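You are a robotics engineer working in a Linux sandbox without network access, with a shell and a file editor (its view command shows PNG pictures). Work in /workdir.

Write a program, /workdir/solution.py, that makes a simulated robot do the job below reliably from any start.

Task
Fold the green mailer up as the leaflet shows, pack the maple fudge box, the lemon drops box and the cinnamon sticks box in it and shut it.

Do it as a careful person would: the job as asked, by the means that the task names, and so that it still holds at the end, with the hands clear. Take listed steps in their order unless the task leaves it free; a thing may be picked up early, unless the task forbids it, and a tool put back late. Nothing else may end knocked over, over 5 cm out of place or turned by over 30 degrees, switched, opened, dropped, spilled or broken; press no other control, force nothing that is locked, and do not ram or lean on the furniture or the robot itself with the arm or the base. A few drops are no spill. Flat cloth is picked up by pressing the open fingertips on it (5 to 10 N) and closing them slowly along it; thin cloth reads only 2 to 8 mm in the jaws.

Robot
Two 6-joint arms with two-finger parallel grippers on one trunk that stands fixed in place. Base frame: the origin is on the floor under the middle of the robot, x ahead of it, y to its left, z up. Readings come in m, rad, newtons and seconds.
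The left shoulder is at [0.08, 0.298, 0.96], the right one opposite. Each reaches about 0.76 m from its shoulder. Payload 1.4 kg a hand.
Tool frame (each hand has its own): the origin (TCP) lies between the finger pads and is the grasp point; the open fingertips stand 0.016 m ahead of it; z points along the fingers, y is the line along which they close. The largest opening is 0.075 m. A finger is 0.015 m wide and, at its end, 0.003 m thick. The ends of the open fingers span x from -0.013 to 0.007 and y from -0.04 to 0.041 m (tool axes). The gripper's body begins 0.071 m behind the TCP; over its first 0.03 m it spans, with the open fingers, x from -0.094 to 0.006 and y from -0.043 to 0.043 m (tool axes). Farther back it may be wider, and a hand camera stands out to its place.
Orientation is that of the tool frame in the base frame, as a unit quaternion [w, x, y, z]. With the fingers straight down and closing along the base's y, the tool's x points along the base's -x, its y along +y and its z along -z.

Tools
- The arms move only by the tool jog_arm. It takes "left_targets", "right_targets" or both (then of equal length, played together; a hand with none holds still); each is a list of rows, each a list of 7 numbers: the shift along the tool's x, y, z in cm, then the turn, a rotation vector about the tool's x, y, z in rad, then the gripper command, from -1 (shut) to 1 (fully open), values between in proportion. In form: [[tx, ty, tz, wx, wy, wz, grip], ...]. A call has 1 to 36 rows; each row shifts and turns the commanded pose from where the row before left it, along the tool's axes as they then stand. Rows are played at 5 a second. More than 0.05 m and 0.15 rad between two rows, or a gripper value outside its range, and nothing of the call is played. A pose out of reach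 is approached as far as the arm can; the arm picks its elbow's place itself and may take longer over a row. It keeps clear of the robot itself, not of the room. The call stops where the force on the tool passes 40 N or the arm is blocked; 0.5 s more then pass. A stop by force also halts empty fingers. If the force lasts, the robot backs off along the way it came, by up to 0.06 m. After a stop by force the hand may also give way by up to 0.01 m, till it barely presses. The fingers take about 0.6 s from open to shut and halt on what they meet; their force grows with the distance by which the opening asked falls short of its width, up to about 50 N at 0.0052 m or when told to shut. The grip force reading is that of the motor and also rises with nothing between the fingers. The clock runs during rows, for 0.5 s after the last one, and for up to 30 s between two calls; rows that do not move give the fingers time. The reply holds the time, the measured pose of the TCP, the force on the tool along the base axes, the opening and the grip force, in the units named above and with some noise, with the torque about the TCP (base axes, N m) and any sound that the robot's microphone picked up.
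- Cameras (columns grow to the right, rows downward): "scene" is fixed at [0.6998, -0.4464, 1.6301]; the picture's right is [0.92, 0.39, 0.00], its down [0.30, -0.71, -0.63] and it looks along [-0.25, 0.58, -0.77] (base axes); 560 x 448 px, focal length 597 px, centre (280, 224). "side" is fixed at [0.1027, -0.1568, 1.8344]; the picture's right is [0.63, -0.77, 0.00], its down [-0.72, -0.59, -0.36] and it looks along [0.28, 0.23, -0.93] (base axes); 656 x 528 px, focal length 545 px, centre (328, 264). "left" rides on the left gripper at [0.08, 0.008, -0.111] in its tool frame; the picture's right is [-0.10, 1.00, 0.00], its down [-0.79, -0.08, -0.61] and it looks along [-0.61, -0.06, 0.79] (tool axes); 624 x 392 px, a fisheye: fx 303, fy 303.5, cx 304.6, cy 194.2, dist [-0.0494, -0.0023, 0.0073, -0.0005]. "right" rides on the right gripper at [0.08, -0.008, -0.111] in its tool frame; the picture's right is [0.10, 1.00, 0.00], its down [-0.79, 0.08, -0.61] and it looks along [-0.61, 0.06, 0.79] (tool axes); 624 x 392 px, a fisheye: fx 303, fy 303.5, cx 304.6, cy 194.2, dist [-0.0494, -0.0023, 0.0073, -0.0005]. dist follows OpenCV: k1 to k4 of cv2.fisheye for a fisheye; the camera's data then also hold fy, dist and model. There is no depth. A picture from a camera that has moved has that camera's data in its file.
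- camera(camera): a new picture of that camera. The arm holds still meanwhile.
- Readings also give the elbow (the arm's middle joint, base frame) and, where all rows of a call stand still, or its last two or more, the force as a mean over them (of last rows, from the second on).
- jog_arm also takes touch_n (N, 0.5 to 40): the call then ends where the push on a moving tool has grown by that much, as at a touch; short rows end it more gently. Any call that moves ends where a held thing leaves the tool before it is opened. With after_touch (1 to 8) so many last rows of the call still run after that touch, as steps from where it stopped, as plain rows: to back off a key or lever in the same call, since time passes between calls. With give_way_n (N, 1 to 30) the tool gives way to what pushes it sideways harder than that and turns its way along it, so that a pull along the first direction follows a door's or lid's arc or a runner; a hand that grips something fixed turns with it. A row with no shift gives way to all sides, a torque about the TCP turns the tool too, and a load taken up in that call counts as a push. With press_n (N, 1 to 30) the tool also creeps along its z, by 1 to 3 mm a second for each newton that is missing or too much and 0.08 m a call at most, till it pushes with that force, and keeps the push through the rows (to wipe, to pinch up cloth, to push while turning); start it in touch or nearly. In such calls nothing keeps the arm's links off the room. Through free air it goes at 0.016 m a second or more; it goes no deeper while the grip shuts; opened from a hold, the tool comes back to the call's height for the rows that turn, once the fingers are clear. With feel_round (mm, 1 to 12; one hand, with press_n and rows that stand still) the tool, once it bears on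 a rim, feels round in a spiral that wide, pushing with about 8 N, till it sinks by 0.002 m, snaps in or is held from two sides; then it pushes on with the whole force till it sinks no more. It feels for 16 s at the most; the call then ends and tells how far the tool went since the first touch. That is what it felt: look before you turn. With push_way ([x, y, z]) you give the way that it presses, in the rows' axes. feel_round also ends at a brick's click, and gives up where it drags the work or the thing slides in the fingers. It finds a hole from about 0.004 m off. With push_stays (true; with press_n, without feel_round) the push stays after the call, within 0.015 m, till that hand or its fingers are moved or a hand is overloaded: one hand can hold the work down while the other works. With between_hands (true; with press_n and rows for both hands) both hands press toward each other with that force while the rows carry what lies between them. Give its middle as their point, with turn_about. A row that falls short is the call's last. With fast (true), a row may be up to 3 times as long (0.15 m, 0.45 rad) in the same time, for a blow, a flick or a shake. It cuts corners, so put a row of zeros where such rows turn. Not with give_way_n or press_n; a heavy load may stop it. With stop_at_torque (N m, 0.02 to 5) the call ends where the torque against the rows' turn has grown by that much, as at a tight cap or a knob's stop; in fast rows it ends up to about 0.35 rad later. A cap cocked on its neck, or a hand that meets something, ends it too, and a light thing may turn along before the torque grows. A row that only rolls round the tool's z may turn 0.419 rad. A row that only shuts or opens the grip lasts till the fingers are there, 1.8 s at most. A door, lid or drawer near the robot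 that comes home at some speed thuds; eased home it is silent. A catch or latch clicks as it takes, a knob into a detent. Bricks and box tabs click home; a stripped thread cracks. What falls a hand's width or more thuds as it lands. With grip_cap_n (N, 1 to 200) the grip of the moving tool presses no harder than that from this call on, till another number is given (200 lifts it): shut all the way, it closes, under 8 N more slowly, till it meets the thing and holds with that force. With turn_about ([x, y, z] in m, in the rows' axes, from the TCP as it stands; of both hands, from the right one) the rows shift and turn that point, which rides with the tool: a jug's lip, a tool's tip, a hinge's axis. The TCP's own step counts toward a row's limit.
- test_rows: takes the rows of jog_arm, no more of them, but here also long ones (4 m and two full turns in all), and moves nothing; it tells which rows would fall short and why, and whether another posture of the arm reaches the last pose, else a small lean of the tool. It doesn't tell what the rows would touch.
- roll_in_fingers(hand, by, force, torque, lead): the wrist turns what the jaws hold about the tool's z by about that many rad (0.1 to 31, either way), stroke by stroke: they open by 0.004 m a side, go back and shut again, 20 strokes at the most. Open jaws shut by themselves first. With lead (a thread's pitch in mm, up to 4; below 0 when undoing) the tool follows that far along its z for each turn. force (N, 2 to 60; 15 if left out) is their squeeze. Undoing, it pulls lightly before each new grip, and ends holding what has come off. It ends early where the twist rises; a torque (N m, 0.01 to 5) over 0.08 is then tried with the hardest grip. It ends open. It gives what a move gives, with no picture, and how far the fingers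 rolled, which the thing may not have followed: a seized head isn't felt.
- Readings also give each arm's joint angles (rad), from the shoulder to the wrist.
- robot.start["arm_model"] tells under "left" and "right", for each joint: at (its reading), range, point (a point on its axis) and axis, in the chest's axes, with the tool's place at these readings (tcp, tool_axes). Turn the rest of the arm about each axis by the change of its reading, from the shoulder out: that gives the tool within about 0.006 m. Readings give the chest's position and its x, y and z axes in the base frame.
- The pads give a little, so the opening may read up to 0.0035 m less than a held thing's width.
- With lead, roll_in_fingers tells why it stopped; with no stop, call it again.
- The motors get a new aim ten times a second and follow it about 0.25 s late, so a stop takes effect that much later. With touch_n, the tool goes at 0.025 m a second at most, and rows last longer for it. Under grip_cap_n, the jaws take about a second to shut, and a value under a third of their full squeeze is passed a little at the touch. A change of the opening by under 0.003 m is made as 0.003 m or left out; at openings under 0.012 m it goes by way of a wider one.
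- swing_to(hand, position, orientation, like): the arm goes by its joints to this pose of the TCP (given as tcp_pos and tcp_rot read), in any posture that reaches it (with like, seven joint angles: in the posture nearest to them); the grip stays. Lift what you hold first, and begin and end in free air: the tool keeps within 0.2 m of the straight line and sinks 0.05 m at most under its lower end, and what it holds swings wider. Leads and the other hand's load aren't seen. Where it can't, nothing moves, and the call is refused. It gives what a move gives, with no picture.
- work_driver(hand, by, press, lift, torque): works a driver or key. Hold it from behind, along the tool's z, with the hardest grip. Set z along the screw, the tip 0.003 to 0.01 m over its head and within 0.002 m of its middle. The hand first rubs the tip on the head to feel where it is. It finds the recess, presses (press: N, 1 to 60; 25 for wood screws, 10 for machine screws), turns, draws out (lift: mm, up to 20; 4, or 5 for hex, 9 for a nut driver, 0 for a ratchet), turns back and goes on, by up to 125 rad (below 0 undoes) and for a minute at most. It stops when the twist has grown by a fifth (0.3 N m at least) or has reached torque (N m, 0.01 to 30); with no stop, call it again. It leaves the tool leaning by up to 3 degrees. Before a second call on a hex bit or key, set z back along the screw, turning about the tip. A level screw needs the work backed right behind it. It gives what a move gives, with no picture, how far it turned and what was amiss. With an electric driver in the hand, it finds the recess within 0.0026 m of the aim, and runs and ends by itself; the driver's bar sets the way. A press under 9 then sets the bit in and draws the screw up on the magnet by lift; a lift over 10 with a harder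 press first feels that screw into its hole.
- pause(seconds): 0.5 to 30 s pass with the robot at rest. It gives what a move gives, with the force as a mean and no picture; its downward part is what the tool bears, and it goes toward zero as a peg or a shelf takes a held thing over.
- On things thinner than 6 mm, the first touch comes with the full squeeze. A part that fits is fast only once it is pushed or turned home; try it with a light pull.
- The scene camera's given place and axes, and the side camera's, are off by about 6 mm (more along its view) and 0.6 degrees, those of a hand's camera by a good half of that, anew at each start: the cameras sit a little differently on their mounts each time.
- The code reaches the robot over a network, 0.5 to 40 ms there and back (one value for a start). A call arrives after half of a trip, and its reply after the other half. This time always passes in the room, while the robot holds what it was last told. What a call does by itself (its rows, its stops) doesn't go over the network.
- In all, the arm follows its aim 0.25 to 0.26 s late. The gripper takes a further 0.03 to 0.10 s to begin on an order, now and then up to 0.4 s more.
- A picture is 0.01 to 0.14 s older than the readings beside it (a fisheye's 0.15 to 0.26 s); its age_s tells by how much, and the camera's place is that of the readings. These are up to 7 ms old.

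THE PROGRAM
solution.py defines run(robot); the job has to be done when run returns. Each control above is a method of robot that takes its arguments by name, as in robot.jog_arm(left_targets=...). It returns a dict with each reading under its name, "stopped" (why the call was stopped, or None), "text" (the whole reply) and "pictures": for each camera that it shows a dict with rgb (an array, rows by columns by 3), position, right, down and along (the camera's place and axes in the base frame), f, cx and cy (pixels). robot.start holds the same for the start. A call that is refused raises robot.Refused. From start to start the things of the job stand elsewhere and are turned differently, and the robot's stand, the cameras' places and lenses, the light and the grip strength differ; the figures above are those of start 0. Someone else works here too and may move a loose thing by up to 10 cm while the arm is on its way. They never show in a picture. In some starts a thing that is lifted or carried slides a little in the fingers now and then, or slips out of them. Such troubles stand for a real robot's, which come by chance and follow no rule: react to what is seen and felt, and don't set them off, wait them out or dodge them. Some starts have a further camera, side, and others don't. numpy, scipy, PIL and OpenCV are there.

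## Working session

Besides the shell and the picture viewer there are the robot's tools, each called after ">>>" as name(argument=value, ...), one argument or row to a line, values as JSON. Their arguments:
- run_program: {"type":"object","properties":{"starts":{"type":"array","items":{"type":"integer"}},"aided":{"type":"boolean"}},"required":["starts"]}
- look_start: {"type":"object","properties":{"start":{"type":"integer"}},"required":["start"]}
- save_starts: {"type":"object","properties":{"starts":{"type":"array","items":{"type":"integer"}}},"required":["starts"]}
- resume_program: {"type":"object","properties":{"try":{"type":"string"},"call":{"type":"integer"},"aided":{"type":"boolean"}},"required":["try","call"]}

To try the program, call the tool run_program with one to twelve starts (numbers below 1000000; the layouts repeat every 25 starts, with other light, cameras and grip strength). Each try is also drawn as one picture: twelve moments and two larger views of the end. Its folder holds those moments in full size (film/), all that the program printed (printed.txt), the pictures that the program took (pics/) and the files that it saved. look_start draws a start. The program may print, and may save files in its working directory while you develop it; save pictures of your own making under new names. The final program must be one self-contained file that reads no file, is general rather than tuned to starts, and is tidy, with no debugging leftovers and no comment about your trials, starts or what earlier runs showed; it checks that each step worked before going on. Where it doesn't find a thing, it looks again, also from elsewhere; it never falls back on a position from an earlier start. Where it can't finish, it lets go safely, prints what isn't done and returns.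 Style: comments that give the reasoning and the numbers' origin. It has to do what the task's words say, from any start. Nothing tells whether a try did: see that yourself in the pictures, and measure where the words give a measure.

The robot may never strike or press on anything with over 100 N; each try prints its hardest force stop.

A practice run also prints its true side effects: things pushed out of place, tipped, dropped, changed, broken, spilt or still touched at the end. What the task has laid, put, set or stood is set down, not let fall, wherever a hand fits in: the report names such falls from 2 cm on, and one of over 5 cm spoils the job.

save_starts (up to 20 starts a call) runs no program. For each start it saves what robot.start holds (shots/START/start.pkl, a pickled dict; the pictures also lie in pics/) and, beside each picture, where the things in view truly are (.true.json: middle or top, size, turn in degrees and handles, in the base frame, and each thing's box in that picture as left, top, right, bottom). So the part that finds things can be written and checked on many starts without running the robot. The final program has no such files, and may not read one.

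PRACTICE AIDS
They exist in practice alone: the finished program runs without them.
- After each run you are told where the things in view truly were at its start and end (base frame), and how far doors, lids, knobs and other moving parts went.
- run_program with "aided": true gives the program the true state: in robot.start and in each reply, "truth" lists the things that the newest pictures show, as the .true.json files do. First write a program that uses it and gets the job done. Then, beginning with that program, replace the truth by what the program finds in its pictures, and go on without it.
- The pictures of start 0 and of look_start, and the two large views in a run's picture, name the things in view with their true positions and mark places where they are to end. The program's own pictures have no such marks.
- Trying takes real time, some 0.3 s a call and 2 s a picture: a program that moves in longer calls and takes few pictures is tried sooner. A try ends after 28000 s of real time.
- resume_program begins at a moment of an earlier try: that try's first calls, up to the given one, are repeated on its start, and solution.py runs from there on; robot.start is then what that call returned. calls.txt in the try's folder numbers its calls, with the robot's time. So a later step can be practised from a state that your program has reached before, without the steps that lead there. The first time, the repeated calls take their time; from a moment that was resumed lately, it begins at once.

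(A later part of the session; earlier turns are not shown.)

```bash
cd /workdir && cat src/d_mailer.py src/e_plan.py
```

```text
# -------------------------------------------------------------- the mailer
# The blank's cut, measured on hand-camera pictures (mm; x to its right, y to its lid).
# Each panel: its parent, a point of its crease, the way it points, and its outline.
TABLE, CARD = 0.75, 0.003
SIDES = {'L': -1, 'R': 1}


def cut_blank():
    def both(half):
        return half + [(-x, y) for x, y in half[::-1]]
    ear = [(90, 59), (140, 59), (143, 62), (143, 109.5), (118, 123.7), (90, 125)]
    wing = [(82, 128.5), (99.3, 134.1), (113.5, 142.8), (129.3, 157.7), (144.4, 177), (144.4, 209.6), (82, 231.8)]
    cut = {'floor': (None, (0, 0), (0, 1), both([(93.3, -56.6), (93.3, 56.6)])),
           'front': ('floor', (0, -56.6), (0, -1), both([(90, -127.5), (90, -56.6)])),
           'back': ('floor', (0, 56.6), (0, 1), both([(90, 56.6), (90, 127.4)])),
           'lid': ('back', (0, 127.4), (0, 1), both([(82, 127.4), (82, 237)])),
           'tuck': ('lid', (0, 237), (0, 1), both([(77.7, 237), (77.7, 279), (74.5, 291), (65.7, 299.9), (53.7, 303.1)]))}
    for side, s in SIDES.items():
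        for name, parent, at, outline in (
                ('front ear', 'front', 90, [(x, -y) for x, y in ear]), ('back ear', 'back', 90, ear),
                ('wing', 'lid', 82, wing),
                ('outer', 'floor', 93.3, [(93.3, -58.2), (164.3, -58.2), (164.3, 58.2), (93.3, 58.2)]),
                ('top', 'outer ' + side, 164.3, [(164.3, -54), (171, -54), (171, 54), (164.3, 54)]),
                ('inner', 'top ' + side, 171, [(171, -54), (240.7, -51), (240.7, 51), (171, 54)])):
            cut[f'{name} {side}'] = (parent, (s * at, 0), (s, 0), [(s * x, y) for x, y in outline])
    return cut


class Panel:
    def __init__(self, parent, crease, way, outline):
        self.parent, self.crease, self.way = parent, np.r_[crease, 0] / 1000, np.r_[way, 0.0]
        self.axis = np.cross(self.way, Z)
        self.corners = np.c_[outline, np.zeros(len(outline))] / 1000
        self.edges = np.roll(self.corners, -1, 0) - self.corners
        self.middle = self.corners.mean(0)
        normals = unit(np.cross(self.edges, Z))
        self.normals = normals * np.sign(dot(normals, self.corners - self.middle))[:, None]
        self.limits = dot(self.normals, self.corners)
        self.rim = np.vstack([a + e * np.arange(0, 1, 1 / np.ceil(np.linalg.norm(e) / 0.008))[:, None]
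                              for a, e in zip(self.corners, self.edges)])

    def outside(self, flat):
        return (flat @ self.normals.T - self.limits).max(-1)


PANELS = {name: Panel(*v) for name, v in cut_blank().items()}
CREASES = list(PANELS)[1:]
INDEX = {name: 6 + k for k, name in enumerate(CREASES)}


class Mailer:
    """Its state: the floor's shift and turn (x, y, z, tilt, tilt, yaw) and each crease's angle."""

    def __init__(self, state):
        self.state = np.array(state, float)
        self.yaw, self.place = self.state[5], self.state[[0, 1, 5]]
        self.axes = turn(self.yaw * Z)
        self.origin = np.r_[self.state[:2], TABLE]
        self.frames = {'floor': (turn([*self.state[3:5], 0]) @ self.axes, self.origin + (self.state[2] + CARD / 2) * Z)}
        for name in CREASES:
            panel = PANELS[name]
            R, t = self.frames[panel.parent]
            folded = R @ turn(panel.axis * self.state[INDEX[name]])
            self.frames[name] = folded, t + (R - folded) @ panel.crease

    def angle(self, name):
        return self.state[INDEX[name]] / DEG

    def bent(self, angles):
        state = self.state.copy()
        for name, angle in angles.items():
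            state[INDEX[name]] = angle * DEG
        return Mailer(state)

    def placed(self, place=(0, 0, 0)):
        """The same shape, level on the table at another x, y and yaw; at zero, in its own frame."""
        return Mailer([*place[:2], 0, 0, 0, place[2], *self.state[6:]])

    def at(self, x, y, z):
        """A point given in mm from the floor's middle, z from the table."""
        return self.origin + self.axes @ [x, y, z] / 1000

    def on(self, name, x, y, z=0):
        """A point of a panel, given in mm as on the flat blank, z from the card's middle."""
        R, t = self.frames[name]
        return t + R @ [x, y, z] / 1000

    def way(self, name):
        return self.frames[name][0] @ PANELS[name].way

    def face(self, name):
        """The normal of the panel's inner face, which is up on the flat blank."""
        return self.frames[name][0][:, 2]

    def hinge(self, name):
        return self.frames[name][0] @ PANELS[name].axis

    def gap(self, points, names):
        gap = np.full(points.shape[:-1], 1.0)
        for name in names:
            R, t = self.frames[name]
            flat = (points - t) @ R
            a, b = PANELS[name].outside(flat), np.abs(flat[..., 2]) - CARD / 2
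            gap = np.minimum(gap, np.hypot(np.maximum(a, 0), np.maximum(b, 0)) + np.minimum(np.maximum(a, b), 0))
        return gap

    def rims(self, names=PANELS):
        return np.vstack([PANELS[name].rim @ self.frames[name][0].T + self.frames[name][1] for name in names])


# ---------------------------------------------------------------- planning
# The trunk's plate, the two arm mounts and the mast; test_rows refuses poses within
# about 0.02 m of them.
TRUNK = [((-0.1, -0.42, 0.81), (0.148, 0.42, 0.85)), ((0.01, 0.255, 0.85), (0.105, 0.345, 1.0)),
         ((0.01, -0.345, 0.85), (0.105, -0.255, 1.0)), ((-0.1, -0.05, 0.85), (0.04, 0.05, 1.8))]
ROOMY = 0.012    # more spare room than this is no better


def finger_gap(local, opening):
    """Distance from points in tool axes to the nearer finger, below zero inside it."""
    depth = TIP - local[..., 2]
    out = np.abs(local[..., 1]) - opening / 2
    thick, back = (np.interp(depth, FIN[:, 0] / 1000, FIN[:, k] / 1000) for k in (1, 2))
    return np.max([-depth, depth - 0.085, local[..., 0] - 0.006, 0.72 * (back - local[..., 0]), -out, 0.95 * (out - thick)], 0)


def hand_room(p, R, opening, mailer, touch=()):
    """Spare room (m) between tool poses and the mailer or the table; what is meant to be touched counts as roomy."""
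    centres, tips = p[:, None] + HAND_BALLS[:, :3] @ np.swapaxes(R, -1, -2), finger_points(p, R, opening)
    spare = [(centres[..., 2] - HAND_BALLS[:, 3]).min(-1) - TABLE - 0.004,
             tips[..., 2].min(-1) - TABLE + 0.014 * ('table' in touch)]
    rail = p[:, None] + RAIL_POINTS @ np.swapaxes(R, -1, -2)
    spare.append(rail[..., 2].min(-1) - TABLE - 0.002)
    if mailer is not None:
        spare += [(mailer.gap(centres, PANELS) - HAND_BALLS[:, 3]).min(-1) - 0.002, mailer.gap(rail, PANELS).min(-1)]
        rims = mailer.rims()
        rims = rims[np.all((rims > rail.min((0, 1)) - 0.02) & (rims < rail.max((0, 1)) + 0.02), 1)]
        spare.append(box_gap((rims - p[:, None]) @ R, *RAIL).min(-1, initial=1))
        for names, grace in (([n for n in PANELS if n not in touch], 0), ([n for n in PANELS if n in touch], 0.014)):
            if names:
                rims = mailer.rims(names)
                rims = rims[np.all((rims > tips.min((0, 1)) - 0.02) & (rims < tips.max((0, 1)) + 0.02), 1)]
                spare.append(mailer.gap(tips, names).min(-1) + grace)
                spare.append(finger_gap((rims - p[:, None]) @ R, opening).min(-1, initial=1) + grace)
    return np.min(spare, 0)


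class Room:
    """Everything but the mailer that an arm has to keep clear of."""

    def __init__(self):
        self.blocks = {}    # things on the table: origin, axes, low corner, high corner
        self.edge = None    # a point on the table's front edge, and the way onto the table

    def gap(self, points, guard=0.0):
        gaps = [box_gap(points, np.array(low), np.array(high)) - guard for low, high in TRUNK]
        gaps += [box_gap((points - origin) @ axes, low, high) for origin, axes, low, high in self.blocks.values()]
        return np.min(gaps, 0)

    def inland(self, points):
        """How far points lie from the table's front edge."""
        return (points - self.edge[0]) @ self.edge[1]

    def fits(self, mailer, places):
        """Spare room (m) of the mailer at each place: off everything else, its floor on the table."""
        own = mailer.placed()
        rims, floor = (to_room(places[:, None], own.rims(names)[::3]) for names in (PANELS, ['floor']))
        return np.minimum(self.gap(rims).min(-1) - 0.008, self.inland(floor).min(-1))

    def clearance(self, hand, q, opening, rest=None, mailer=None, place=np.zeros(3), guard=0.018):
        """Spare room (m) of each joint vector. The mailer counts for the links only: hand_room has the hand."""
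        p, R, _, _ = forward(hand, q)
        centres, radii = arm_balls(hand, q)
        tips = hand_points(p, R, opening)
        points, size = np.concatenate([centres, tips], -2), np.r_[radii + 0.004, np.zeros(tips.shape[-2])]
        gap = self.gap(points, guard) - size
        gap[..., len(radii) - 2:len(radii)] = 1    # the upper arm stands on its mount
        spare = [0.12 * (joint_room(q) - 0.03), (centres[..., 2] - radii).min(-1) - TABLE - 0.004, gap.min(-1)]
        if rest is not None:
            apart = cdist(points.reshape(-1, 3), rest[0]) - rest[1]
            spare.append((apart.min(-1).reshape(gap.shape) - size).min(-1) - 0.018)
        if mailer is not None:
            links = slice(len(HAND_BALLS), None)
            local = (centres[:, links] - (place * [1, 1, 0])[..., None, :]) @ axes_of(place)
            spare.append((mailer.gap(local, PANELS) - radii[links]).min(-1) - 0.006)
        return np.min(spare, 0)


def arm_bulk(hand, q, opening):
    """An arm as an obstacle for the other one."""
    centres, radii = arm_balls(hand, q)
    p, R, _, _ = forward(hand, q)
    fins = np.array([[x, s * (opening * 500 + y), z] for s in (1, -1)
                     for x, y, z in ((-2, 2, 8), (-6, 4, -10), (-8, 6, -30), (-30, 6, -30), (-8, 10, -55), (-45, 10, -55), (-80, 10, -60))])
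    return np.vstack([centres, p + fins @ R.T / 1000]), np.r_[radii, [0.008, 0.012, 0.015, 0.015, 0.018, 0.018, 0.018] * 2]


def spread(along, most, rolls=24, step=10):
    """Tool orientations whose fingers point within so many degrees of a direction."""
    first = tool_axes(along, np.cross(along, [0.6, 0.48, 0.64]))
    out = []
    for lean in np.arange(0, most + 1, step) * DEG:
        for way in np.linspace(0, 2 * np.pi, max(1, round(2 * np.pi * np.sin(lean) / (step * DEG))), endpoint=False):
            out.append(first @ turn(lean * np.array([np.cos(way), np.sin(way), 0])))
    spins = np.array([turn(2 * np.pi * k / rolls * Z) for k in range(rolls)])
    return (np.array(out)[:, None] @ spins).reshape(-1, 3, 3)


def family(close, leans, tilts, along=-Z):
    """Orientations that close along a direction, either way round: leant about it, then tilted toward it."""
    side = unit(np.cross(close, along))
    return np.array([turn(side * tilt * DEG) @ turn(close * lean * DEG) @ tool_axes(along, way * close)
                     for way in (1, -1) for lean in leans for tilt in tilts])


def axes_of(place):
    c, s = np.cos(place[..., 2, None]), np.sin(place[..., 2, None])
    return np.stack([c * X + s * Y, c * Y - s * X, Z + 0 * c], -1)


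def to_room(place, p, R=None):
    """From the frame of something that stands at x, y and yaw to the base frame."""
    place = np.asarray(place, float)
    axes = axes_of(place)
    p = (axes @ p[..., None])[..., 0] + place * [1, 1, 0]
    return p if R is None else (p, axes @ R)


class Step:
    """One waypoint of a stroke: where a point of the tool is to be, for an orientation yet to be chosen.

    A tool point's y counts in half openings, so that it rides on a finger. With against, the
    fingers stand back from the point as far as their shape needs to just touch that panel.
    """

    def __init__(self, point, opening, mailer, touch=(), against=None, swing=np.eye(3),
                 force=0 * Z, torque=0 * Z, shut=False, back=0.0):
        self.point, self.opening, self.mailer, self.touch, self.against = point, opening, mailer, touch, against
        self.swing, self.force, self.torque, self.shut, self.back = swing, force, torque, shut, back

    def but(self, **changes):
        return Step(**{**vars(self), **changes})

    def pose(self, R, tip):
        R = self.swing @ R
        p = self.point - (R @ (tip * [1, self.opening / 2, 1])[..., None])[..., 0]
        if self.against is None:
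            return p - self.back * R[..., 2], R
        panel, axes, origin = self.against
        away = unit(np.maximum(-axes[:, 2], [-1, -1, 0]) + 1e-6 * axes @ panel.way)
        walls, limits = np.vstack([panel.normals, -Z]), np.r_[panel.limits, CARD / 2]
        rate, shift = walls @ (away @ axes) + 1e-9, 0
        for side in (1, -1) if self.opening < 0.01 else (tip[..., 1, None, None],):
            points = p[..., None, :] + (FINGER_EDGES + self.opening / 2 * Y) * (X + side * Y + Z) @ np.swapaxes(R, -1, -2)
            ends = (limits - (points - origin) @ axes @ walls.T) / rate
            leave, enter = ends[..., rate > 0].min(-1), ends[..., rate < 0].max(-1, initial=-1)
            shift = np.maximum(shift, np.where(enter < leave, leave, 0).max(-1))
        return p + shift[..., None] * away - self.back * R[..., 2], R


class Job:
    """A stroke in the mailer's own frame, with those hand orientations that fit the mailer's shape."""

    def __init__(self, steps, options, tips, cost=0, tip_first=()):
        tips, cost = np.broadcast_to(tips, (len(options), 3)), cost + np.zeros(len(options))
        for step in tip_first:    # here the fingertip itself should push, not the finger's side
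            p, R = step.pose(options, tips)
            cost = cost + 0.5 * np.linalg.norm(p + (R @ (tips * [1, step.opening / 2, 1])[..., None])[..., 0] - step.point, axis=1)
        alive, spare = np.flatnonzero(cost < 0.012), np.full(len(options), ROOMY)
        for step in steps[::-1]:
            if len(alive):
                spare[alive] = np.minimum(spare[alive], hand_room(*step.pose(options[alive], tips[alive]), step.opening, step.mailer, step.touch))
                alive = alive[spare[alive] > 0]
        self.steps, self.options, self.tips, self.cost, self.spare = steps, options[alive], tips[alive], cost[alive], spare[alive]
        self.poses = [step.pose(self.options, self.tips) for step in steps]

    def swept(self):
        """Points 0.02 m apart on the way of the card's moving edges."""
        rims = np.array([step.mailer.rims() for step in self.steps])
        rims = rims[:, np.linalg.norm(rims - rims[0], axis=2).max(0) > 0.01]
        points = np.linspace(rims[:-1], rims[1:], 4).reshape(-1, 3)
        return points[np.unique(np.round(points / 0.02), axis=0, return_index=True)[1]]

    def rank(self, room, hand, places, rest=None):
        """For each place of the mailer and each orientation: the spare room less the cost, or -1 where it does not fit."""
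        shape = places.shape[:-1] + self.spare.shape
        at, k = (index.ravel() for index in np.indices((places.size // 3, len(self.spare))))
        places, spare, score = places.reshape(-1, 3)[at], self.spare[k], np.full(len(k), -1.0)
        alive = np.arange(len(k))
        for thorough, (step, (p, R)) in itertools.product((False, True), list(zip(self.steps, self.poses))):
            if len(alive):
                q = inverse(hand, *to_room(places[alive], p[k[alive]], R[k[alive]]))
                left = 0.12 * (joint_room(q) - 0.03)
                if thorough:    # a push is asked for as a pose beyond the true one, and the trunk's guard goes by that
                    left = room.clearance(hand, q, step.opening, rest, step.mailer, places[alive], 0.033 if step.force.any() else 0.02)
                if step.force.any():    # fingers press only where the table is
                    for side in (-0.5, 0.5):
                        tip = step.point + side * step.opening * R[k[alive], :, 1] * (self.tips[k[alive], 1:2] == 0)
                        left = np.minimum(left, room.inland(to_room(places[alive], tip)) - 0.008)
                spare[alive] = np.minimum(spare[alive], left)
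                alive = alive[spare[alive] > 0]
        score[alive] = spare[alive] - self.cost[k[alive]]
        return score.reshape(shape)


class Stroke:
    """A job, with the hand and the orientation chosen for it."""

    def __init__(self, job, hand, k, score, place):
        self.job, self.hand, self.score, self.place = job, hand, score, place
        self.steps, self.R, self.tip = job.steps, job.options[k], job.tips[k]
        self.shift = np.zeros(3)    # corrects for where the arm was found to be

    def pose(self, step):
        return to_room(self.place, *step.pose(self.R, self.tip))

    def joints(self, step):
        return inverse(self.hand, *self.pose(step))

    def bulk(self):
        """What the other arm has to keep clear of meanwhile."""
        card = to_room(self.place, self.job.swept())
        parts = [arm_bulk(self.hand, self.joints(step), step.opening) for step in self.steps] + [(card, np.full(len(card), -0.012))]
        return np.vstack([centres for centres, _ in parts]), np.concatenate([radii for _, radii in parts])


def best_strokes(room, jobs, hand, place, rest=None, count=1):
    found = []
    for job in jobs:
        score = job.rank(room, hand, place, rest)
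        found += [Stroke(job, hand, k, score[k], place) for k in np.argsort(-score)[:count] if score[k] > -1]
    return sorted(found, key=lambda stroke: -stroke.score)[:count]


def best_pair(room, jobs, holds, place, hands=HANDS, tries=4):
    """The best stroke for a working hand and, if holds are given, for the hand that holds the mailer meanwhile."""
    best = (-1, None, None)
    for hand in hands:
        for work in best_strokes(room, jobs, hand, place, None, tries if holds else 1):
            if work.score <= best[0]:
                break
            for hold in best_strokes(room, holds, other(hand), place, work.bulk()) if holds else [None]:
                score = min(work.score, hold.score if hold else 1)
                if score > best[0]:
                    best = score, work, hold
    return best


PARK = {'left': np.array([0.9, -0.25, 1.65, 1.3, 0, 0]), 'right': np.array([-0.9, -0.25, 1.65, 1.3, 0, 0])}


def route(room, hand, start, goal, opening, mailer, rest):
    """A way between two postures through free air, as joint vectors; by other postures where the straight one is blocked."""
    def leg(a, b, step=0.05):
        n = max(1, int(np.ceil(np.abs((b - a) * [1.2, 1.2, 1, 0.8, 0.8, 0.6]).max() / step)))
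        return a + (b - a) * np.arange(1, n + 1)[:, None] / n

    def spare(q):
        return np.minimum(room.clearance(hand, q, opening, rest, mailer), hand_room(*forward(hand, q)[:2], opening, mailer))
    ends = spare(np.array([start, goal]))

    def clear(a, b):
        q = leg(a, b, 0.03)
        # near its two ends a way may be as tight as they are
        need = np.minimum(0.018, np.min([e - 0.003 + 0.04 * np.abs(q - x).max(1) for e, x in zip(ends, (start, goal))], 0))
        return np.all(spare(q[::5]) > need[::5]) and np.all(spare(q) > need)
    if clear(start, goal):
        return leg(start, goal, 0.075)
    rng = np.random.default_rng(0)
    trees = [{(): start}, {(): goal}]
    for k in range(1500):
        grow, meet = trees[k % 2], trees[1 - k % 2]
        base = start + (goal - start) * rng.uniform(-0.1, 1.1)
        lift = np.array([0, -1, -0.1, 0.5, 0, 0]) * rng.uniform(0, 0.9)
        q = np.clip(base + lift + rng.normal(0, min(0.5, 0.12 + k / 500), 6), Q_LOW + 0.2, Q_HIGH - 0.2)
        key = min(grow, key=lambda n: np.abs(grow[n] - q).sum())
        q = grow[key] + (q - grow[key]) * min(1, rng.uniform(0.3, 1.5) / np.abs(q - grow[key]).max())
        if not clear(grow[key], q):
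            continue
        key += (k,)
        grow[key] = q
        near = min(meet, key=lambda n: np.abs(meet[n] - q).sum())
        if clear(q, meet[near]):
            way = [grow[key[:i]] for i in range(len(key) + 1)] + [meet[near[:i]] for i in range(len(near), -1, -1)]
            way, short = way[::-1] if k % 2 else way, [start]
            while len(way) > 1:
                way = way[next(i for i in range(len(way) - 1, 0, -1) if i == 1 or clear(way[0], way[i])):]
                short.append(way[0])
            return np.vstack([leg(a, b, 0.075) for a, b in zip(short, short[1:])])
    raise Failed(f'no free way for the {hand} arm')
```

```bash
cd /workdir && cat src/f_see.py
```

```text
# ------------------------------------------------------------------ seeing
# One Kalman filter holds the mailer's state, each arm's joint errors (a lasting part,
# and a passing part that changes with the posture) and each camera's seat on its mount.
CAMERAS = ('left', 'right', 'scene', 'side')
MAILER = slice(0, 6 + len(CREASES))
LASTING = {hand: slice(MAILER.stop + 12 * k, MAILER.stop + 12 * k + 6) for k, hand in enumerate(HANDS)}
PASSING = {hand: slice(s.stop, s.stop + 6) for hand, s in LASTING.items()}
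MOUNT = {name: slice(MAILER.stop + 24 + 6 * k, MAILER.stop + 30 + 6 * k) for k, name in enumerate(CAMERAS)}
PASSING_SIZE = np.array([4, 6, 8, 9, 6, 8]) / 1000
LENS = np.array([0.0805, 0.008, -0.111])
# The fingers' outline as their own camera sees it (mm; y from the pad's face).
FINGER_OUTLINE = np.array([[6, 11.0, -19], [6, 7.9, -10], [5.5, 2.5, 16], [5.5, 0, 16], [-5, 0, 16], [-22.3, 0, -4], [-28, 0, -12]]) / 1000
SUBTREE = {name: [name] for name in PANELS}
for _name in CREASES[::-1]:
    SUBTREE[PANELS[_name].parent] += SUBTREE[_name]


class View:
    """A picture, and the camera's pose as the filter corrects it."""

    def __init__(self, name, picture, arms):
        self.name, self.data = name, picture
        self.rgb = gaussian_filter(picture['rgb'].astype(np.float32), (0.7, 0.7, 0))
        r, g, b = np.moveaxis(self.rgb, -1, 0)
        self.light = (r + g + b) / 3
        self.excess = g - (r + b) / 2
        self.green = (g - r) / (self.light + 15)    # card about 0.5, grey 0, wood below 0
        self.read = arms[name].seat if name in HANDS else camera_pose(picture)
        self.arms = {hand: (arm.q_read - arm.slack(), arm.width) for hand, arm in arms.items()}

    def place(self, state):
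        self.joints = {hand: q + state[LASTING[hand]] + state[PASSING[hand]] for hand, (q, _) in self.arms.items()}
        p, R = self.read
        if self.name in HANDS:
            self.tool = forward(self.name, self.joints[self.name])
            p, R = self.tool[0] + self.tool[1] @ p, self.tool[1] @ R
        mount = state[MOUNT[self.name]]
        self.eye, self.axes = p + R @ mount[:3], R @ turn(mount[3:])

    def project(self, points):
        d = self.data
        x, y, z = np.moveaxis((points - self.eye) @ self.axes, -1, 0)
        if 'dist' not in d:
            z = np.maximum(z, 1e-3)
            return np.stack([d['cx'] + d['f'] * x / z, d['cy'] + d['f'] * y / z], -1)
        r = np.maximum(np.hypot(x, y), 1e-9)
        a = np.minimum(np.arctan2(r, z), 1.5)
        s = a * np.polyval([*d['dist'][::-1], 1], a * a) / r
        return np.stack([d['cx'] + d['f'] * x * s, d['cy'] + d['fy'] * y * s], -1)

    def rays(self, pixels):
        d = self.data
        u = (pixels - [d['cx'], d['cy']]) / [d['f'], d.get('fy', d['f'])]
        r = np.maximum(np.linalg.norm(u, axis=-1, keepdims=True), 1e-9)
        a = np.arctan(r)
        if 'dist' in d:
            for _ in range(6):
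                a = r / np.polyval([*d['dist'][::-1], 1], a * a)
        return np.concatenate([u / r * np.sin(a), np.cos(a)], -1) @ self.axes.T

    def sample(self, image, pixels):
        return map_coordinates(image, [pixels[..., 1], pixels[..., 0]], order=1, mode='nearest')

    def shows(self, points, pad=0.006):
        """Which points are in the picture and not behind the robot."""
        pixels = self.project(points)
        rows, columns = self.light.shape
        far = np.linalg.norm(points - self.eye, axis=-1)
        rays = (points - self.eye) / far[..., None]
        seen = np.all((pixels > 4) & (pixels < [columns - 5, rows - 5]), -1) & (rays @ self.axes[:, 2] > 0.5)
        for hand, q in self.joints.items():
            opening = self.arms[hand][1]
            if hand == self.name:
                p, R = self.tool[:2]
                mask = np.zeros((rows, columns), np.uint8)
                plate = np.array([[x, y, z] for x in (0.008, -0.094) for y in (-0.062, 0.062) for z in (-0.056, -0.097)])
                for part in (*np.split(finger_points(p, R, opening), 2), p + plate @ R.T):
                    cv2.fillConvexPoly(mask, cv2.convexHull(self.project(part).astype(np.int32)), 1)
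                mask[mask[:, columns // 2].argmax() if opening > 0.03 else rows * 5 // 6:] = 1
                seen &= self.sample(cv2.dilate(mask, np.ones((13, 13), np.uint8)), pixels) == 0
            else:
                centres, radii = arm_bulk(hand, q, opening)
                along = np.clip(rays @ (centres - self.eye).T, 0, far[..., None])
                seen &= np.all(np.linalg.norm(self.eye + along[..., None] * rays[..., None, :] - centres, axis=-1) > radii + pad, -1)
        for low, high in TRUNK:
            a, b = (np.array(low) - self.eye) / rays, (np.array(high) + pad - self.eye) / rays
            enter, leave = np.minimum(a, b).max(-1), np.maximum(a, b).min(-1)
            seen &= ~((enter < leave) & (enter < far) & (leave > 0))
        return seen

    def hits(self, mailer, pixels):
        """The nearest panel along each pixel's ray (-1 for none), and how far off it is."""
        rays = self.rays(pixels)
        which, far = np.full(rays.shape[:-1], -1), np.full(rays.shape[:-1], 9.0)
        for k, (name, panel) in enumerate(PANELS.items()):
            R, t = mailer.frames[name]
            eye, way = (self.eye - t) @ R, rays @ R
            for z in (-CARD / 2, CARD / 2):
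                s = (z - eye[2]) / (way[..., 2] + 1e-12)
                hit = (s > 0) & (s < far) & (panel.outside(eye + s[..., None] * way) < 1e-4)
                which[hit], far[hit] = k, s[hit]
        return which, far

    def camera_motion(self, points):
        """How points seem to move, for each entry of the filter that moves this camera."""
        moves = np.zeros((len(points), MOUNT['side'].stop, 3))
        moves[:, MOUNT[self.name]] = -np.concatenate([self.axes.T + 0 * points[:, None], np.cross(self.axes.T, (points - self.eye)[:, None])], 1)
        if self.name in HANDS:
            moves[:, LASTING[self.name]] = moves[:, PASSING[self.name]] = -np.cross(self.tool[3], points[:, None] - self.tool[2])
        return moves

    def slope(self, points, normals):
        """Pixels along each normal for a metre along each base axis."""
        return dot((self.project(points[:, None] + 1e-4 * np.eye(3)) - self.project(points)[:, None]) / 1e-4, normals[:, None])

    def normals(self, points, along, outward):
        pixels = self.project(points)
        t = unit(self.project(points + 1e-4 * along) - pixels + 1e-12)
        n = np.c_[t[:, 1], -t[:, 0]]
        return pixels, n * np.sign(dot(self.project(points + 1e-4 * outward) - pixels, n) + 1e-15)[:, None]


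def rim_samples():
    rows = []
    for k, panel in enumerate(PANELS.values()):
        for j, (a, e, n) in enumerate(zip(panel.corners, panel.edges, panel.normals)):
            count = int(np.linalg.norm(e) / 0.005)
            rows += [[k, 10 * k + j, *(a + e * (i + 0.5) / count), *unit(e), *n] for i in range(count) if count > 1]
    rows = np.array(rows)
    notch = (np.abs(rows[:, 2]) < 0.014) & (rows[:, 3] < -0.12)
    tabs = (np.abs(rows[:, 2]) > 0.24) & (np.abs(np.abs(rows[:, 3]) - 0.03) < 0.014)
    return rows[~notch & ~tabs]


RIM = rim_samples()


class Edges:
    """The mailer's edges that a view should show, each with its line of search."""

    def __init__(self, view, mailer):
        panel = RIM[:, 0].astype(int)
        R, t = (np.array([mailer.frames[name][k] for name in PANELS])[panel] for k in (0, 1))
        points, along, outward = (np.einsum('nij,nj->ni', R, RIM[:, k:k + 3]) for k in (2, 5, 8))
        points += t
        pixels, normals = view.normals(points, along, outward)
        # of the card's two faces, the one that lies farther out in the picture makes the outline
        thick = R[:, :, 2] * CARD / 2
        points += thick * np.sign(dot(view.project(points + thick) - pixels, normals))[:, None]
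        pixels = view.project(points)
        far = np.linalg.norm(points - view.eye, axis=1)
        (inside, near), (outside, beyond) = (view.hits(mailer, pixels + d * normals) for d in (-1.5, 2.5))
        free = (outside < 0) & (view.hits(mailer, pixels + 6 * normals)[0] < 0)
        keep = view.shows(points) & (inside >= 0) & (near > far - 0.012) & free
        self.points, self.pixels, self.normals, self.far = points[keep], pixels[keep], normals[keep], far[keep]
        self.panel, self.edge, self.free = panel[keep], RIM[keep, 1].astype(int), free[keep]
        moves = view.camera_motion(self.points)
        moves[:, :3], moves[:, 3:6] = np.eye(3), np.cross(np.eye(3), (self.points - mailer.frames['floor'][1])[:, None])
        names = np.array(list(PANELS))[self.panel]
        for name in CREASES:
            R, t = mailer.frames[name]
            moved = np.isin(names, SUBTREE[name])
            moves[moved, INDEX[name]] = np.cross(mailer.hinge(name), self.points[moved] - t - R @ PANELS[name].crease)
        self.slopes = np.einsum('nij,nj->ni', moves, view.slope(self.points, self.normals))


def find_steps(view, image, pixels, normals, reach):
    """Along each normal, the likeliest step from card to something else: its offset, and whether there is one."""
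    s = np.arange(-reach.max(initial=0) // 1 - 3, reach.max(initial=0) + 3.6, 0.5)
    line = pixels[:, None] + normals[:, None] * s[:, None]
    green, excess = view.sample(image, line), view.sample(view.excess, line)
    rows, columns = view.light.shape
    inside = np.all((line > 1) & (line < [columns - 2, rows - 2]), -1)
    mid, before, after = s[4:-4], green[:, :-8], green[:, 8:]
    drop = np.clip(before, -0.3, 0.35) - np.clip(after, -0.3, 0.35)
    fall = excess[:, 3:-5] - excess[:, 5:-3]
    peak = (fall >= np.roll(fall, 1, 1)) & (fall >= np.roll(fall, -1, 1)) & inside[:, :-8] & inside[:, 8:]
    score = drop * peak * (before > 0.12) * (after < 0.55 * before) * (np.abs(mid) <= reach[:, None]) * (drop > 0.15)
    k = np.clip((score * np.exp(-(mid / reach[:, None]) ** 2)).argmax(1), 1, len(mid) - 2)
    n = np.arange(len(k))
    a, b, c = fall[n, k - 1], fall[n, k], fall[n, k + 1]
    return mid[k] + np.clip(0.25 * (c - a) / np.maximum(2 * b - a - c, 1e-6), -0.5, 0.5), score[n, k] > 0


class Tracker:
    def __init__(self, arms):
        self.arms = arms
        size = np.zeros(MOUNT['side'].stop)
        size[MAILER] = [0.02, 0.02, 0.0003, 0.001, 0.001, 0.1] + [0.002] * len(CREASES)
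        for name in CAMERAS:    # the task's figures for the mounts; for the joints, its 2 to 6 degrees
            size[MOUNT[name]] = np.array([0.006, 0.006, 0.009, 0.0105, 0.0105, 0.0105]) * (0.6 if name in HANDS else 1)
        for hand in HANDS:
            size[LASTING[hand]], size[PASSING[hand]] = [0.02, 0.03, 0.04, 0.04, 0.04, 0.04], PASSING_SIZE
        self.state, self.spread = np.zeros(len(size)), np.diag(size ** 2)
        self.posture = {hand: arms[hand].q_read for hand in HANDS}

    @property
    def mailer(self):
        return Mailer(self.state[MAILER])

    def sigma(self, name):
        return np.sqrt(self.spread[INDEX[name], INDEX[name]]) / DEG

    def reset(self, index, value, size):
        self.state[index] = value
        self.spread[index] = self.spread[:, index] = 0
        self.spread[index, index] = size ** 2

    def expect(self, angles, size):
        for name, angle in angles.items():
            self.reset(INDEX[name], angle * DEG, size * DEG)

    def loosen(self, shift, angle):
        """The mailer may have slid by so many metres and turned by so many degrees."""
        for k, size in ((0, shift), (1, shift), (5, angle * DEG)):
            self.spread[k, k] += size ** 2

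    def follow_arms(self):
        for hand, arm in self.arms.items():
            moved = np.abs(arm.q_read - self.posture[hand])
            keep = np.exp(-np.minimum(moved, 0.02) * 10 - moved.sum() / 2)
            s = PASSING[hand]
            self.state[s] *= keep
            self.spread[s] *= keep[:, None]
            self.spread[:, s] *= keep
            self.spread[s, s] += np.diag((1 - keep ** 2) * PASSING_SIZE ** 2)
            self.posture[hand], arm.error = arm.q_read, self.state[LASTING[hand]] + self.state[s]

    def solve(self, state, slopes, offsets, sigmas, groups, scale):
        """One robust Gauss-Newton step. Samples along one edge share their errors, so they count as three."""
        share = np.minimum(1, 3 / np.bincount(groups)[groups]) / sigmas ** 2
        wanted = offsets + slopes @ (state - self.state)
        prior, left = np.linalg.inv(self.spread), offsets
        for k in range(6):
            weight = share / (1 + (left / np.maximum(scale / 1.5 ** k, sigmas)) ** 2) ** 2
            spread = np.linalg.inv(prior + slopes.T * weight @ slopes)
            change = spread @ (slopes.T @ (weight * wanted))
            left = wanted - slopes @ change
        return self.state + change, spread, left

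    def fit(self, views, state=None, rounds=7):
        """Fits the model's edges to the pictures. Gives state, spread and, by panel, the edge samples expected and found."""
        state, spread = self.state if state is None else state, self.spread
        for k in range(rounds):
            parts = []
            for n, view in enumerate(views):
                view.place(state)
                e = Edges(view, Mailer(state[MAILER]))
                pixel = view.data['f'] / e.far / 1000    # pixels to a millimetre
                doubt = np.sqrt(np.maximum(dot(e.slopes @ (spread + self.spread / 4 ** k), e.slopes), 0))
                reach = np.clip(2.5 * doubt + 2 + pixel, 3, 40)
                offsets, found = find_steps(view, view.green, e.pixels, e.normals, reach)
                parts.append((e.slopes, offsets, np.hypot(0.4, 0.45 * pixel), e.edge + 200 * n, reach, found, e.panel))
            slopes, offsets, sigmas, groups, reach, found, panel = map(np.concatenate, zip(*parts))
            good = found.copy()
            if found.any():
                state, spread, left = self.solve(state, slopes[found], offsets[found], sigmas[found], groups[found], reach[found])
                good[found] = np.abs(left) < 3 * sigmas[found]
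                self.left = np.median(np.abs(left))
        return state, spread, np.bincount(panel, minlength=len(PANELS)), np.bincount(panel[good], minlength=len(PANELS))

    def accept(self, state, spread):
        self.state, self.spread = state, (spread + spread.T) / 2
        self.follow_arms()

    def fit_fingers(self, view):
        """Finds a hand camera's seat from its own open fingertips, seen against the card."""
        state, opening = self.state, view.arms[view.name][1]
        # the dark fingers mirror some green, so here the plain excess of green tells card from finger
        card = 0.35 * view.excess / max(10, np.percentile(view.excess[120:240, 180:440], 75))
        t = np.linspace(0.1, 0.9, 6)[:, None]
        local = np.vstack([a + (b - a) * t for a, b in zip(FINGER_OUTLINE, FINGER_OUTLINE[1:])])
        along = np.repeat(np.diff(FINGER_OUTLINE, axis=0), len(t), 0)
        local, along, inward = (np.vstack([v * [1, s, 1] for s in (1, -1)]) for v in
                                (local + opening / 2 * Y, along, [0, 0.005, -0.02] - local))
        groups, shift = np.arange(len(local)) // len(t), np.zeros((len(local), 2))
        for k, reach in enumerate((4, 4, 3, 3)):
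            view.place(state)
            p, R = view.tool[:2]
            points = p + local @ R.T
            pixels, normals = view.normals(points, along @ R.T, inward @ R.T)
            if k == 0:
                tries = np.stack(np.meshgrid(np.arange(-32, 33), np.arange(-26, 27)), -1).reshape(-1, 1, 2)
                fit = np.clip(view.sample(card, pixels + tries - 2 * normals) - view.sample(card, pixels + tries + 2 * normals), -0.3, 0.3)
                shift = np.vstack([np.broadcast_to(tries[half.sum(1).argmax()], (half.shape[1], 2)) for half in np.split(fit, 2, 1)])
            offsets, found = find_steps(view, card, pixels + shift, normals, np.full(len(local), float(reach)))
            offsets, shift = offsets + dot(shift, normals), 0 * shift
            if min(half.mean() for half in np.split(found, 2)) < 0.5:
                return False
            slopes = np.einsum('nij,nj->ni', view.camera_motion(points), view.slope(points, normals))
            slopes[:, :MOUNT['left'].start] = 0
            state, spread, left = self.solve(state, slopes[found], offsets[found], np.full(found.sum(), 0.9), groups[found], np.full(found.sum(), 60.0 if k == 0 else 4.0))
        self.finger_left = np.array([np.mean(left[groups[found] == g]) if np.any(groups[found] == g) else np.nan for g in range(12)])
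        if np.median(np.abs(left)) > 1:
            return False
        self.accept(state, spread)
        return True
```

```bash
cd /workdir && cat src/g_act.py
```

```text
# ------------------------------------------------------------------ acting
class Worker(Body):
    def __init__(self, robot):
        super().__init__(robot)
        self.room, self.eyes = Room(), Tracker(self.arms)
        self.cameras = list(robot.start['pictures'])

    @property
    def mailer(self):
        return self.eyes.mailer

    def bulk(self, hand):
        return arm_bulk(hand, self.arms[hand].joints(), self.arms[hand].width)

    def travel(self, hand, q, opening=None):
        arm = self.arms[hand]
        opening = arm.opening if opening is None else opening
        if arm.lost:
            self.recover(hand)
        way = route(self.room, hand, inverse(hand, *arm.wanted), q, max(opening, arm.opening), self.mailer, self.bulk(other(hand)))
        arm.trim = np.zeros(6)
        if not self.play({hand: [(*forward(hand, x)[:2], opening, NO_FORCE) for x in way]}):
            raise Failed(f'the {hand} arm was stopped on its way')

    def park(self, hand):
        if np.abs(self.arms[hand].q_read - PARK[hand]).max() > 0.2:
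            self.travel(hand, PARK[hand])

    def begin(self, stroke):
        """Brings the hand to the first step of a stroke; the other arm makes way if it has to."""
        hand, first = stroke.hand, stroke.steps[0]
        rest = self.bulk(other(hand))
        if not self.arms[other(hand)].force.any() and min(
                self.room.clearance(hand, stroke.joints(step), step.opening, rest) for step in stroke.steps) < min(stroke.score, 0.01):
            self.park(other(hand))
        self.travel(hand, stroke.joints(first), first.opening)

    def path(self, stroke, steps, pace, least=1, evenly=False):
        arm, path, axes = self.arms[stroke.hand], [], turn(stroke.place[2] * Z)
        for step in steps:
            p, R = stroke.pose(step)
            force = axes @ step.force
            wrench = np.r_[force, np.cross(to_room(stroke.place, step.point) - p, force) + axes @ step.torque]
            path += arm.line(p + stroke.shift, R, 0.0 if step.shut else step.opening, wrench, pace, least, path[-1] if path else None, evenly)
        return path

    def follow(self, stroke, steps, pace=0.008, least=1, **options):
        return self.play({stroke.hand: self.path(stroke, steps, pace, least)}, **options)

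    def miss(self, stroke, step):
        """How far the stroke's tool point is from where a step has it, in the base frame."""
        tip = stroke.tip * [1, step.opening / 2, 1]
        (p0, R0), (p1, R1) = self.arms[stroke.hand].pose(), stroke.pose(step)
        return p1 + R1 @ tip - p0 - R0 @ tip

    def settle(self, stroke, step, within=0.002, **options):
        """Brings the tool point home in free air, against the joints' friction."""
        for k in range(5):
            self.follow(stroke, [step, step], **options)    # the wrist takes a moment longer to come to rest
            if np.linalg.norm(self.miss(stroke, step)) < within:
                break
            self.arms[stroke.hand].correct(0.6)

    def track(self, stroke, steps, pace=0.006, rows=2, most=1.0, **options):
        """Follows steps in short calls, making up after each for what the load held the arm back."""
        path = self.path(stroke, steps, pace, 1, True)
        for k in range(0, len(path), rows):
            if not self.play({stroke.hand: path[k:k + rows]}, **options):
                return False
            self.arms[stroke.hand].correct(0.6, most)
        return True

    def views(self, cameras):
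        if set(cameras) & set(HANDS):
            self.wait(0.5)    # a hand camera's picture is up to 0.26 s old
        self.eyes.follow_arms()
        return [View(name, self.picture(name), self.arms) for name in cameras if name in self.cameras]

    def look(self, *cameras):
        self.seen = self.views(cameras)
        state, spread, expected, found = self.eyes.fit(self.seen)
        self.eyes.accept(state, spread)
        return expected, found

    def view_from(self, hand, target, distances, cost=None, opening=FULL_OPEN, aim=0.3):
        """Brings a hand's camera to look at a point, so many rad beyond its own fingertips."""
        options = spread(-Z, 50, 12, 12)
        options = np.tile(options, (len(distances), 1, 1))
        sight = turn([0, aim, 0]) @ unit(-LENS * [1, 0, 1])
        tips = LENS * [1, 0, 1] + np.repeat(distances, len(options) // len(distances))[:, None] * sight
        step = Step(target, opening, self.mailer)
        effort = 0.001 * np.abs(inverse(hand, *step.pose(options, tips)) - self.arms[hand].q_read).sum(1)
        job = Job([step], options, tips, effort + (cost(options @ sight) if cost else 0))
        strokes = best_strokes(self.room, [job], hand, np.zeros(3), self.bulk(other(hand)))
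        if not strokes:
            raise Failed(f'the {hand} hand has no room to look')
        self.begin(strokes[0])

    def hold(self, stroke):
        """Presses the blank on the table, as hard as the wrist may without counting as blocked."""
        above, down = stroke.steps
        self.begin(stroke)
        force = min(24, 2.6 / wrist_lever(stroke.hand, stroke.joints(down)))
        print('hold force', force)
        self.settle(stroke, down.but(force=0 * Z, point=down.point + 0.012 * Z), 0.003)
        for share in (1, 0.7):
            self.follow(stroke, [down.but(force=0 * Z, point=down.point - 0.002 * Z)])
            stroke.shift = -self.miss(stroke, down)
            if self.follow(stroke, [down.but(force=-share * force * Z)], least=4):
                return
        raise Failed('the mailer cannot be held down')

    def let_go(self, stroke):
        above, down = stroke.steps
        self.follow(stroke, [down.but(force=0 * Z), above], least=2)

    def pinch_edge(self, stroke, press=18):
        """Sets one fingertip on the crease and shuts the other on the panel's edge."""
        flat = stroke.steps[1]
        wide, hinge = flat.but(opening=FULL_OPEN, force=0 * Z), unit(turn_of(stroke.steps[2].swing))
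        hover = wide.but(point=flat.point + 0.008 * Z)
        self.take(stroke)
        self.settle(stroke, hover)
        self.look(stroke.hand)
        stroke.place = self.mailer.place
        self.settle(stroke, hover)
        self.follow(stroke, [wide.but(point=flat.point - 0.003 * Z)], 0.003)
        self.note('touch', stroke, wide)
        stroke.shift = -self.miss(stroke, wide)
        # the outer tip has to stay on the table while the jaws shut, hence the torque
        pressed = wide.but(force=-press * Z, torque=-0.35 * hinge)
        self.follow(stroke, [pressed], least=4)
        self.follow(stroke, [pressed.but(shut=True)], least=7, grip_cap_n=9)

    def rolled(self, stroke, angle, opening, force, torque=0.0, shut=False):
        """The pinch step with the hand rolled about the crease."""
        hinge = unit(turn_of(stroke.steps[2].swing))
        return stroke.steps[1].but(opening=opening, swing=turn(angle * DEG * hinge), force=-force * Z, torque=torque * hinge, shut=shut)

    def roll(self, stroke, press=18):
        """Rolls the pinched panel up, slowly at first, and holds it there while its crease sets."""
        width = self.arms[stroke.hand].width
        self.note('shut', stroke, self.rolled(stroke, 0, width, 0))
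        stroke.shift = -self.miss(stroke, self.rolled(stroke, 0, width, 0))
        arc = [self.rolled(stroke, a, width, np.interp(a, [8, 28], [press, 10]), 0.1, True)
               for a in np.r_[np.arange(2, 16, 2), np.linspace(16, PINCH_ROLL, 10)]]
        self.follow(stroke, arc)
        self.wait(4)
        self.note('rolled', stroke, arc[-1])

    def pinch(self, stroke):
        self.pinch_edge(stroke)
        self.roll(stroke)
        self.follow(stroke, [self.rolled(stroke, PINCH_ROLL, FULL_OPEN, 0)], least=3, grip_cap_n=200)
        self.follow(stroke, stroke.steps[-1:])
        self.note('away', stroke, stroke.steps[-1])

    def ratchet(self, stroke):
        """Pinches and rolls until the panel stands so steep that the shutting jaws slide it up and take it by its faces."""
        arm = self.arms[stroke.hand]
        self.pinch_edge(stroke)
        for k in range(5):
            self.roll(stroke, 12 if k else 18)
            width = arm.width
            slope = np.arccos(min(1, width / 0.069)) / DEG    # of the panel in the jaws
            back, wide = kept(slope + PINCH_ROLL) - slope, min(FULL_OPEN, width + 0.008)
            self.follow(stroke, [self.rolled(stroke, a, width, 10, shut=True) for a in np.linspace(PINCH_ROLL, back, 6)])
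            self.follow(stroke, [self.rolled(stroke, back, wide, 10), self.rolled(stroke, 0, wide, 10, 0.1)], least=3)
            goal = arm.width
            while 0 < goal and arm.width < goal + 0.004:
                goal = max(0.0, arm.width - 0.012)
                self.follow(stroke, [self.rolled(stroke, 0, o, 12, 0.1) for o in (arm.width / 2 + goal / 2, goal, goal)])
            if arm.width < 0.008:
                return
        raise Failed('the front wall does not come up')

    def carry(self, stroke, places):
        """With the front wall in the jaws: folds it over as far as the hand can, then slides the blank by it."""
        def at(angle, force=8):
            step = self.rolled(stroke, angle, CARD, force, shut=True)
            return step.but(point=step.point + 0.002 * Y)
        stroke.shift = -self.miss(stroke, at(0))
        self.follow(stroke, [at(a) for a in (15, 30, 42, 52)], least=2)
        self.wait(4)
        self.note('over', stroke, at(52))
        self.follow(stroke, [at(a) for a in (40, 25, 12, 2)])
        self.follow(stroke, [at(2, 0)], least=5, grip_cap_n=30)
        stroke.shift, path = 0.002 * Z - self.miss(stroke, at(2)), []
        for stroke.place in places:
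            path += self.path(stroke, [at(2, 0)], 1)[-1:]
        self.play({stroke.hand: path + path[-1:]})
        self.note('carried', stroke, at(2))
        free = at(2, 0).but(opening=0.03, shut=False, point=at(2).point + 0.004 * Y)
        stroke.shift = -self.miss(stroke, at(2))
        self.follow(stroke, [free], least=3, grip_cap_n=200)
        self.follow(stroke, [free.but(back=0.085)], 0.02)

    def take(self, stroke):
        """Goes to a stroke's start, has a last look from there and aims anew."""
        self.begin(stroke)
        self.look(stroke.hand)
        stroke.place = self.mailer.place

    def bear(self, stroke, arc, most):
        """Follows an arc under load and holds its end for as long as a crease takes to set."""
        for i, step in enumerate(arc):
            self.track(stroke, [step], 0.008, most=most)
            self.note(f'arc{i}', stroke, step)
        for k in range(8):
            self.track(stroke, [step], most=most)
            self.wait(0.5)
            if k >= 3 and np.linalg.norm(self.miss(stroke, step)) < 0.004:
                break
        self.note(f'peak{k}', stroke, step)
        self.wait(2)

    def push(self, stroke, most=1.5):
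        _, start, *arc, ease, rest, end, away = stroke.steps
        arm = self.arms[stroke.hand]
        self.take(stroke)
        self.settle(stroke, start, 0.003)
        free = arm.trim
        self.bear(stroke, arc, most)
        arm.trim = free
        self.follow(stroke, [ease, rest, end])
        self.follow(stroke, [away], 0.02)
        self.note('away', stroke, away)

    def nudge(self, stroke):
        _, start, *arc, end, away = stroke.steps
        self.begin(stroke)
        self.settle(stroke, start, 0.003)
        self.track(stroke, arc, 0.008, 3)
        self.note('nudged', stroke, arc[-1])
        self.follow(stroke, [end, away], 0.012)
        self.note('away', stroke, away)

    def roll_strip(self, stroke):
        _, start, *arc, away = stroke.steps
        self.take(stroke)
        self.settle(stroke, start)
        self.note('start', stroke, start)
        for i, step in enumerate(arc):
            self.track(stroke, [step], 0.008, grip_cap_n=40)
            self.note(f's{i}', stroke, step)
        self.follow(stroke, [step.but(shut=True)], least=6)
        self.note('shut', stroke, step)

    def swing(self, stroke, most=1.0):
        _, start, grip, *arc, ease, rest, opened, away = stroke.steps
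        arm = self.arms[stroke.hand]
        self.take(stroke)
        self.settle(stroke, start, 0.003)
        free = arm.trim
        self.follow(stroke, [grip], least=5)
        self.note('grip', stroke, grip)
        self.bear(stroke, arc, most)
        arm.trim = free
        self.follow(stroke, [ease, rest])
        self.follow(stroke, [opened, away], least=4)
        self.note('away', stroke, away)

    def note(self, *a):
        pass
```

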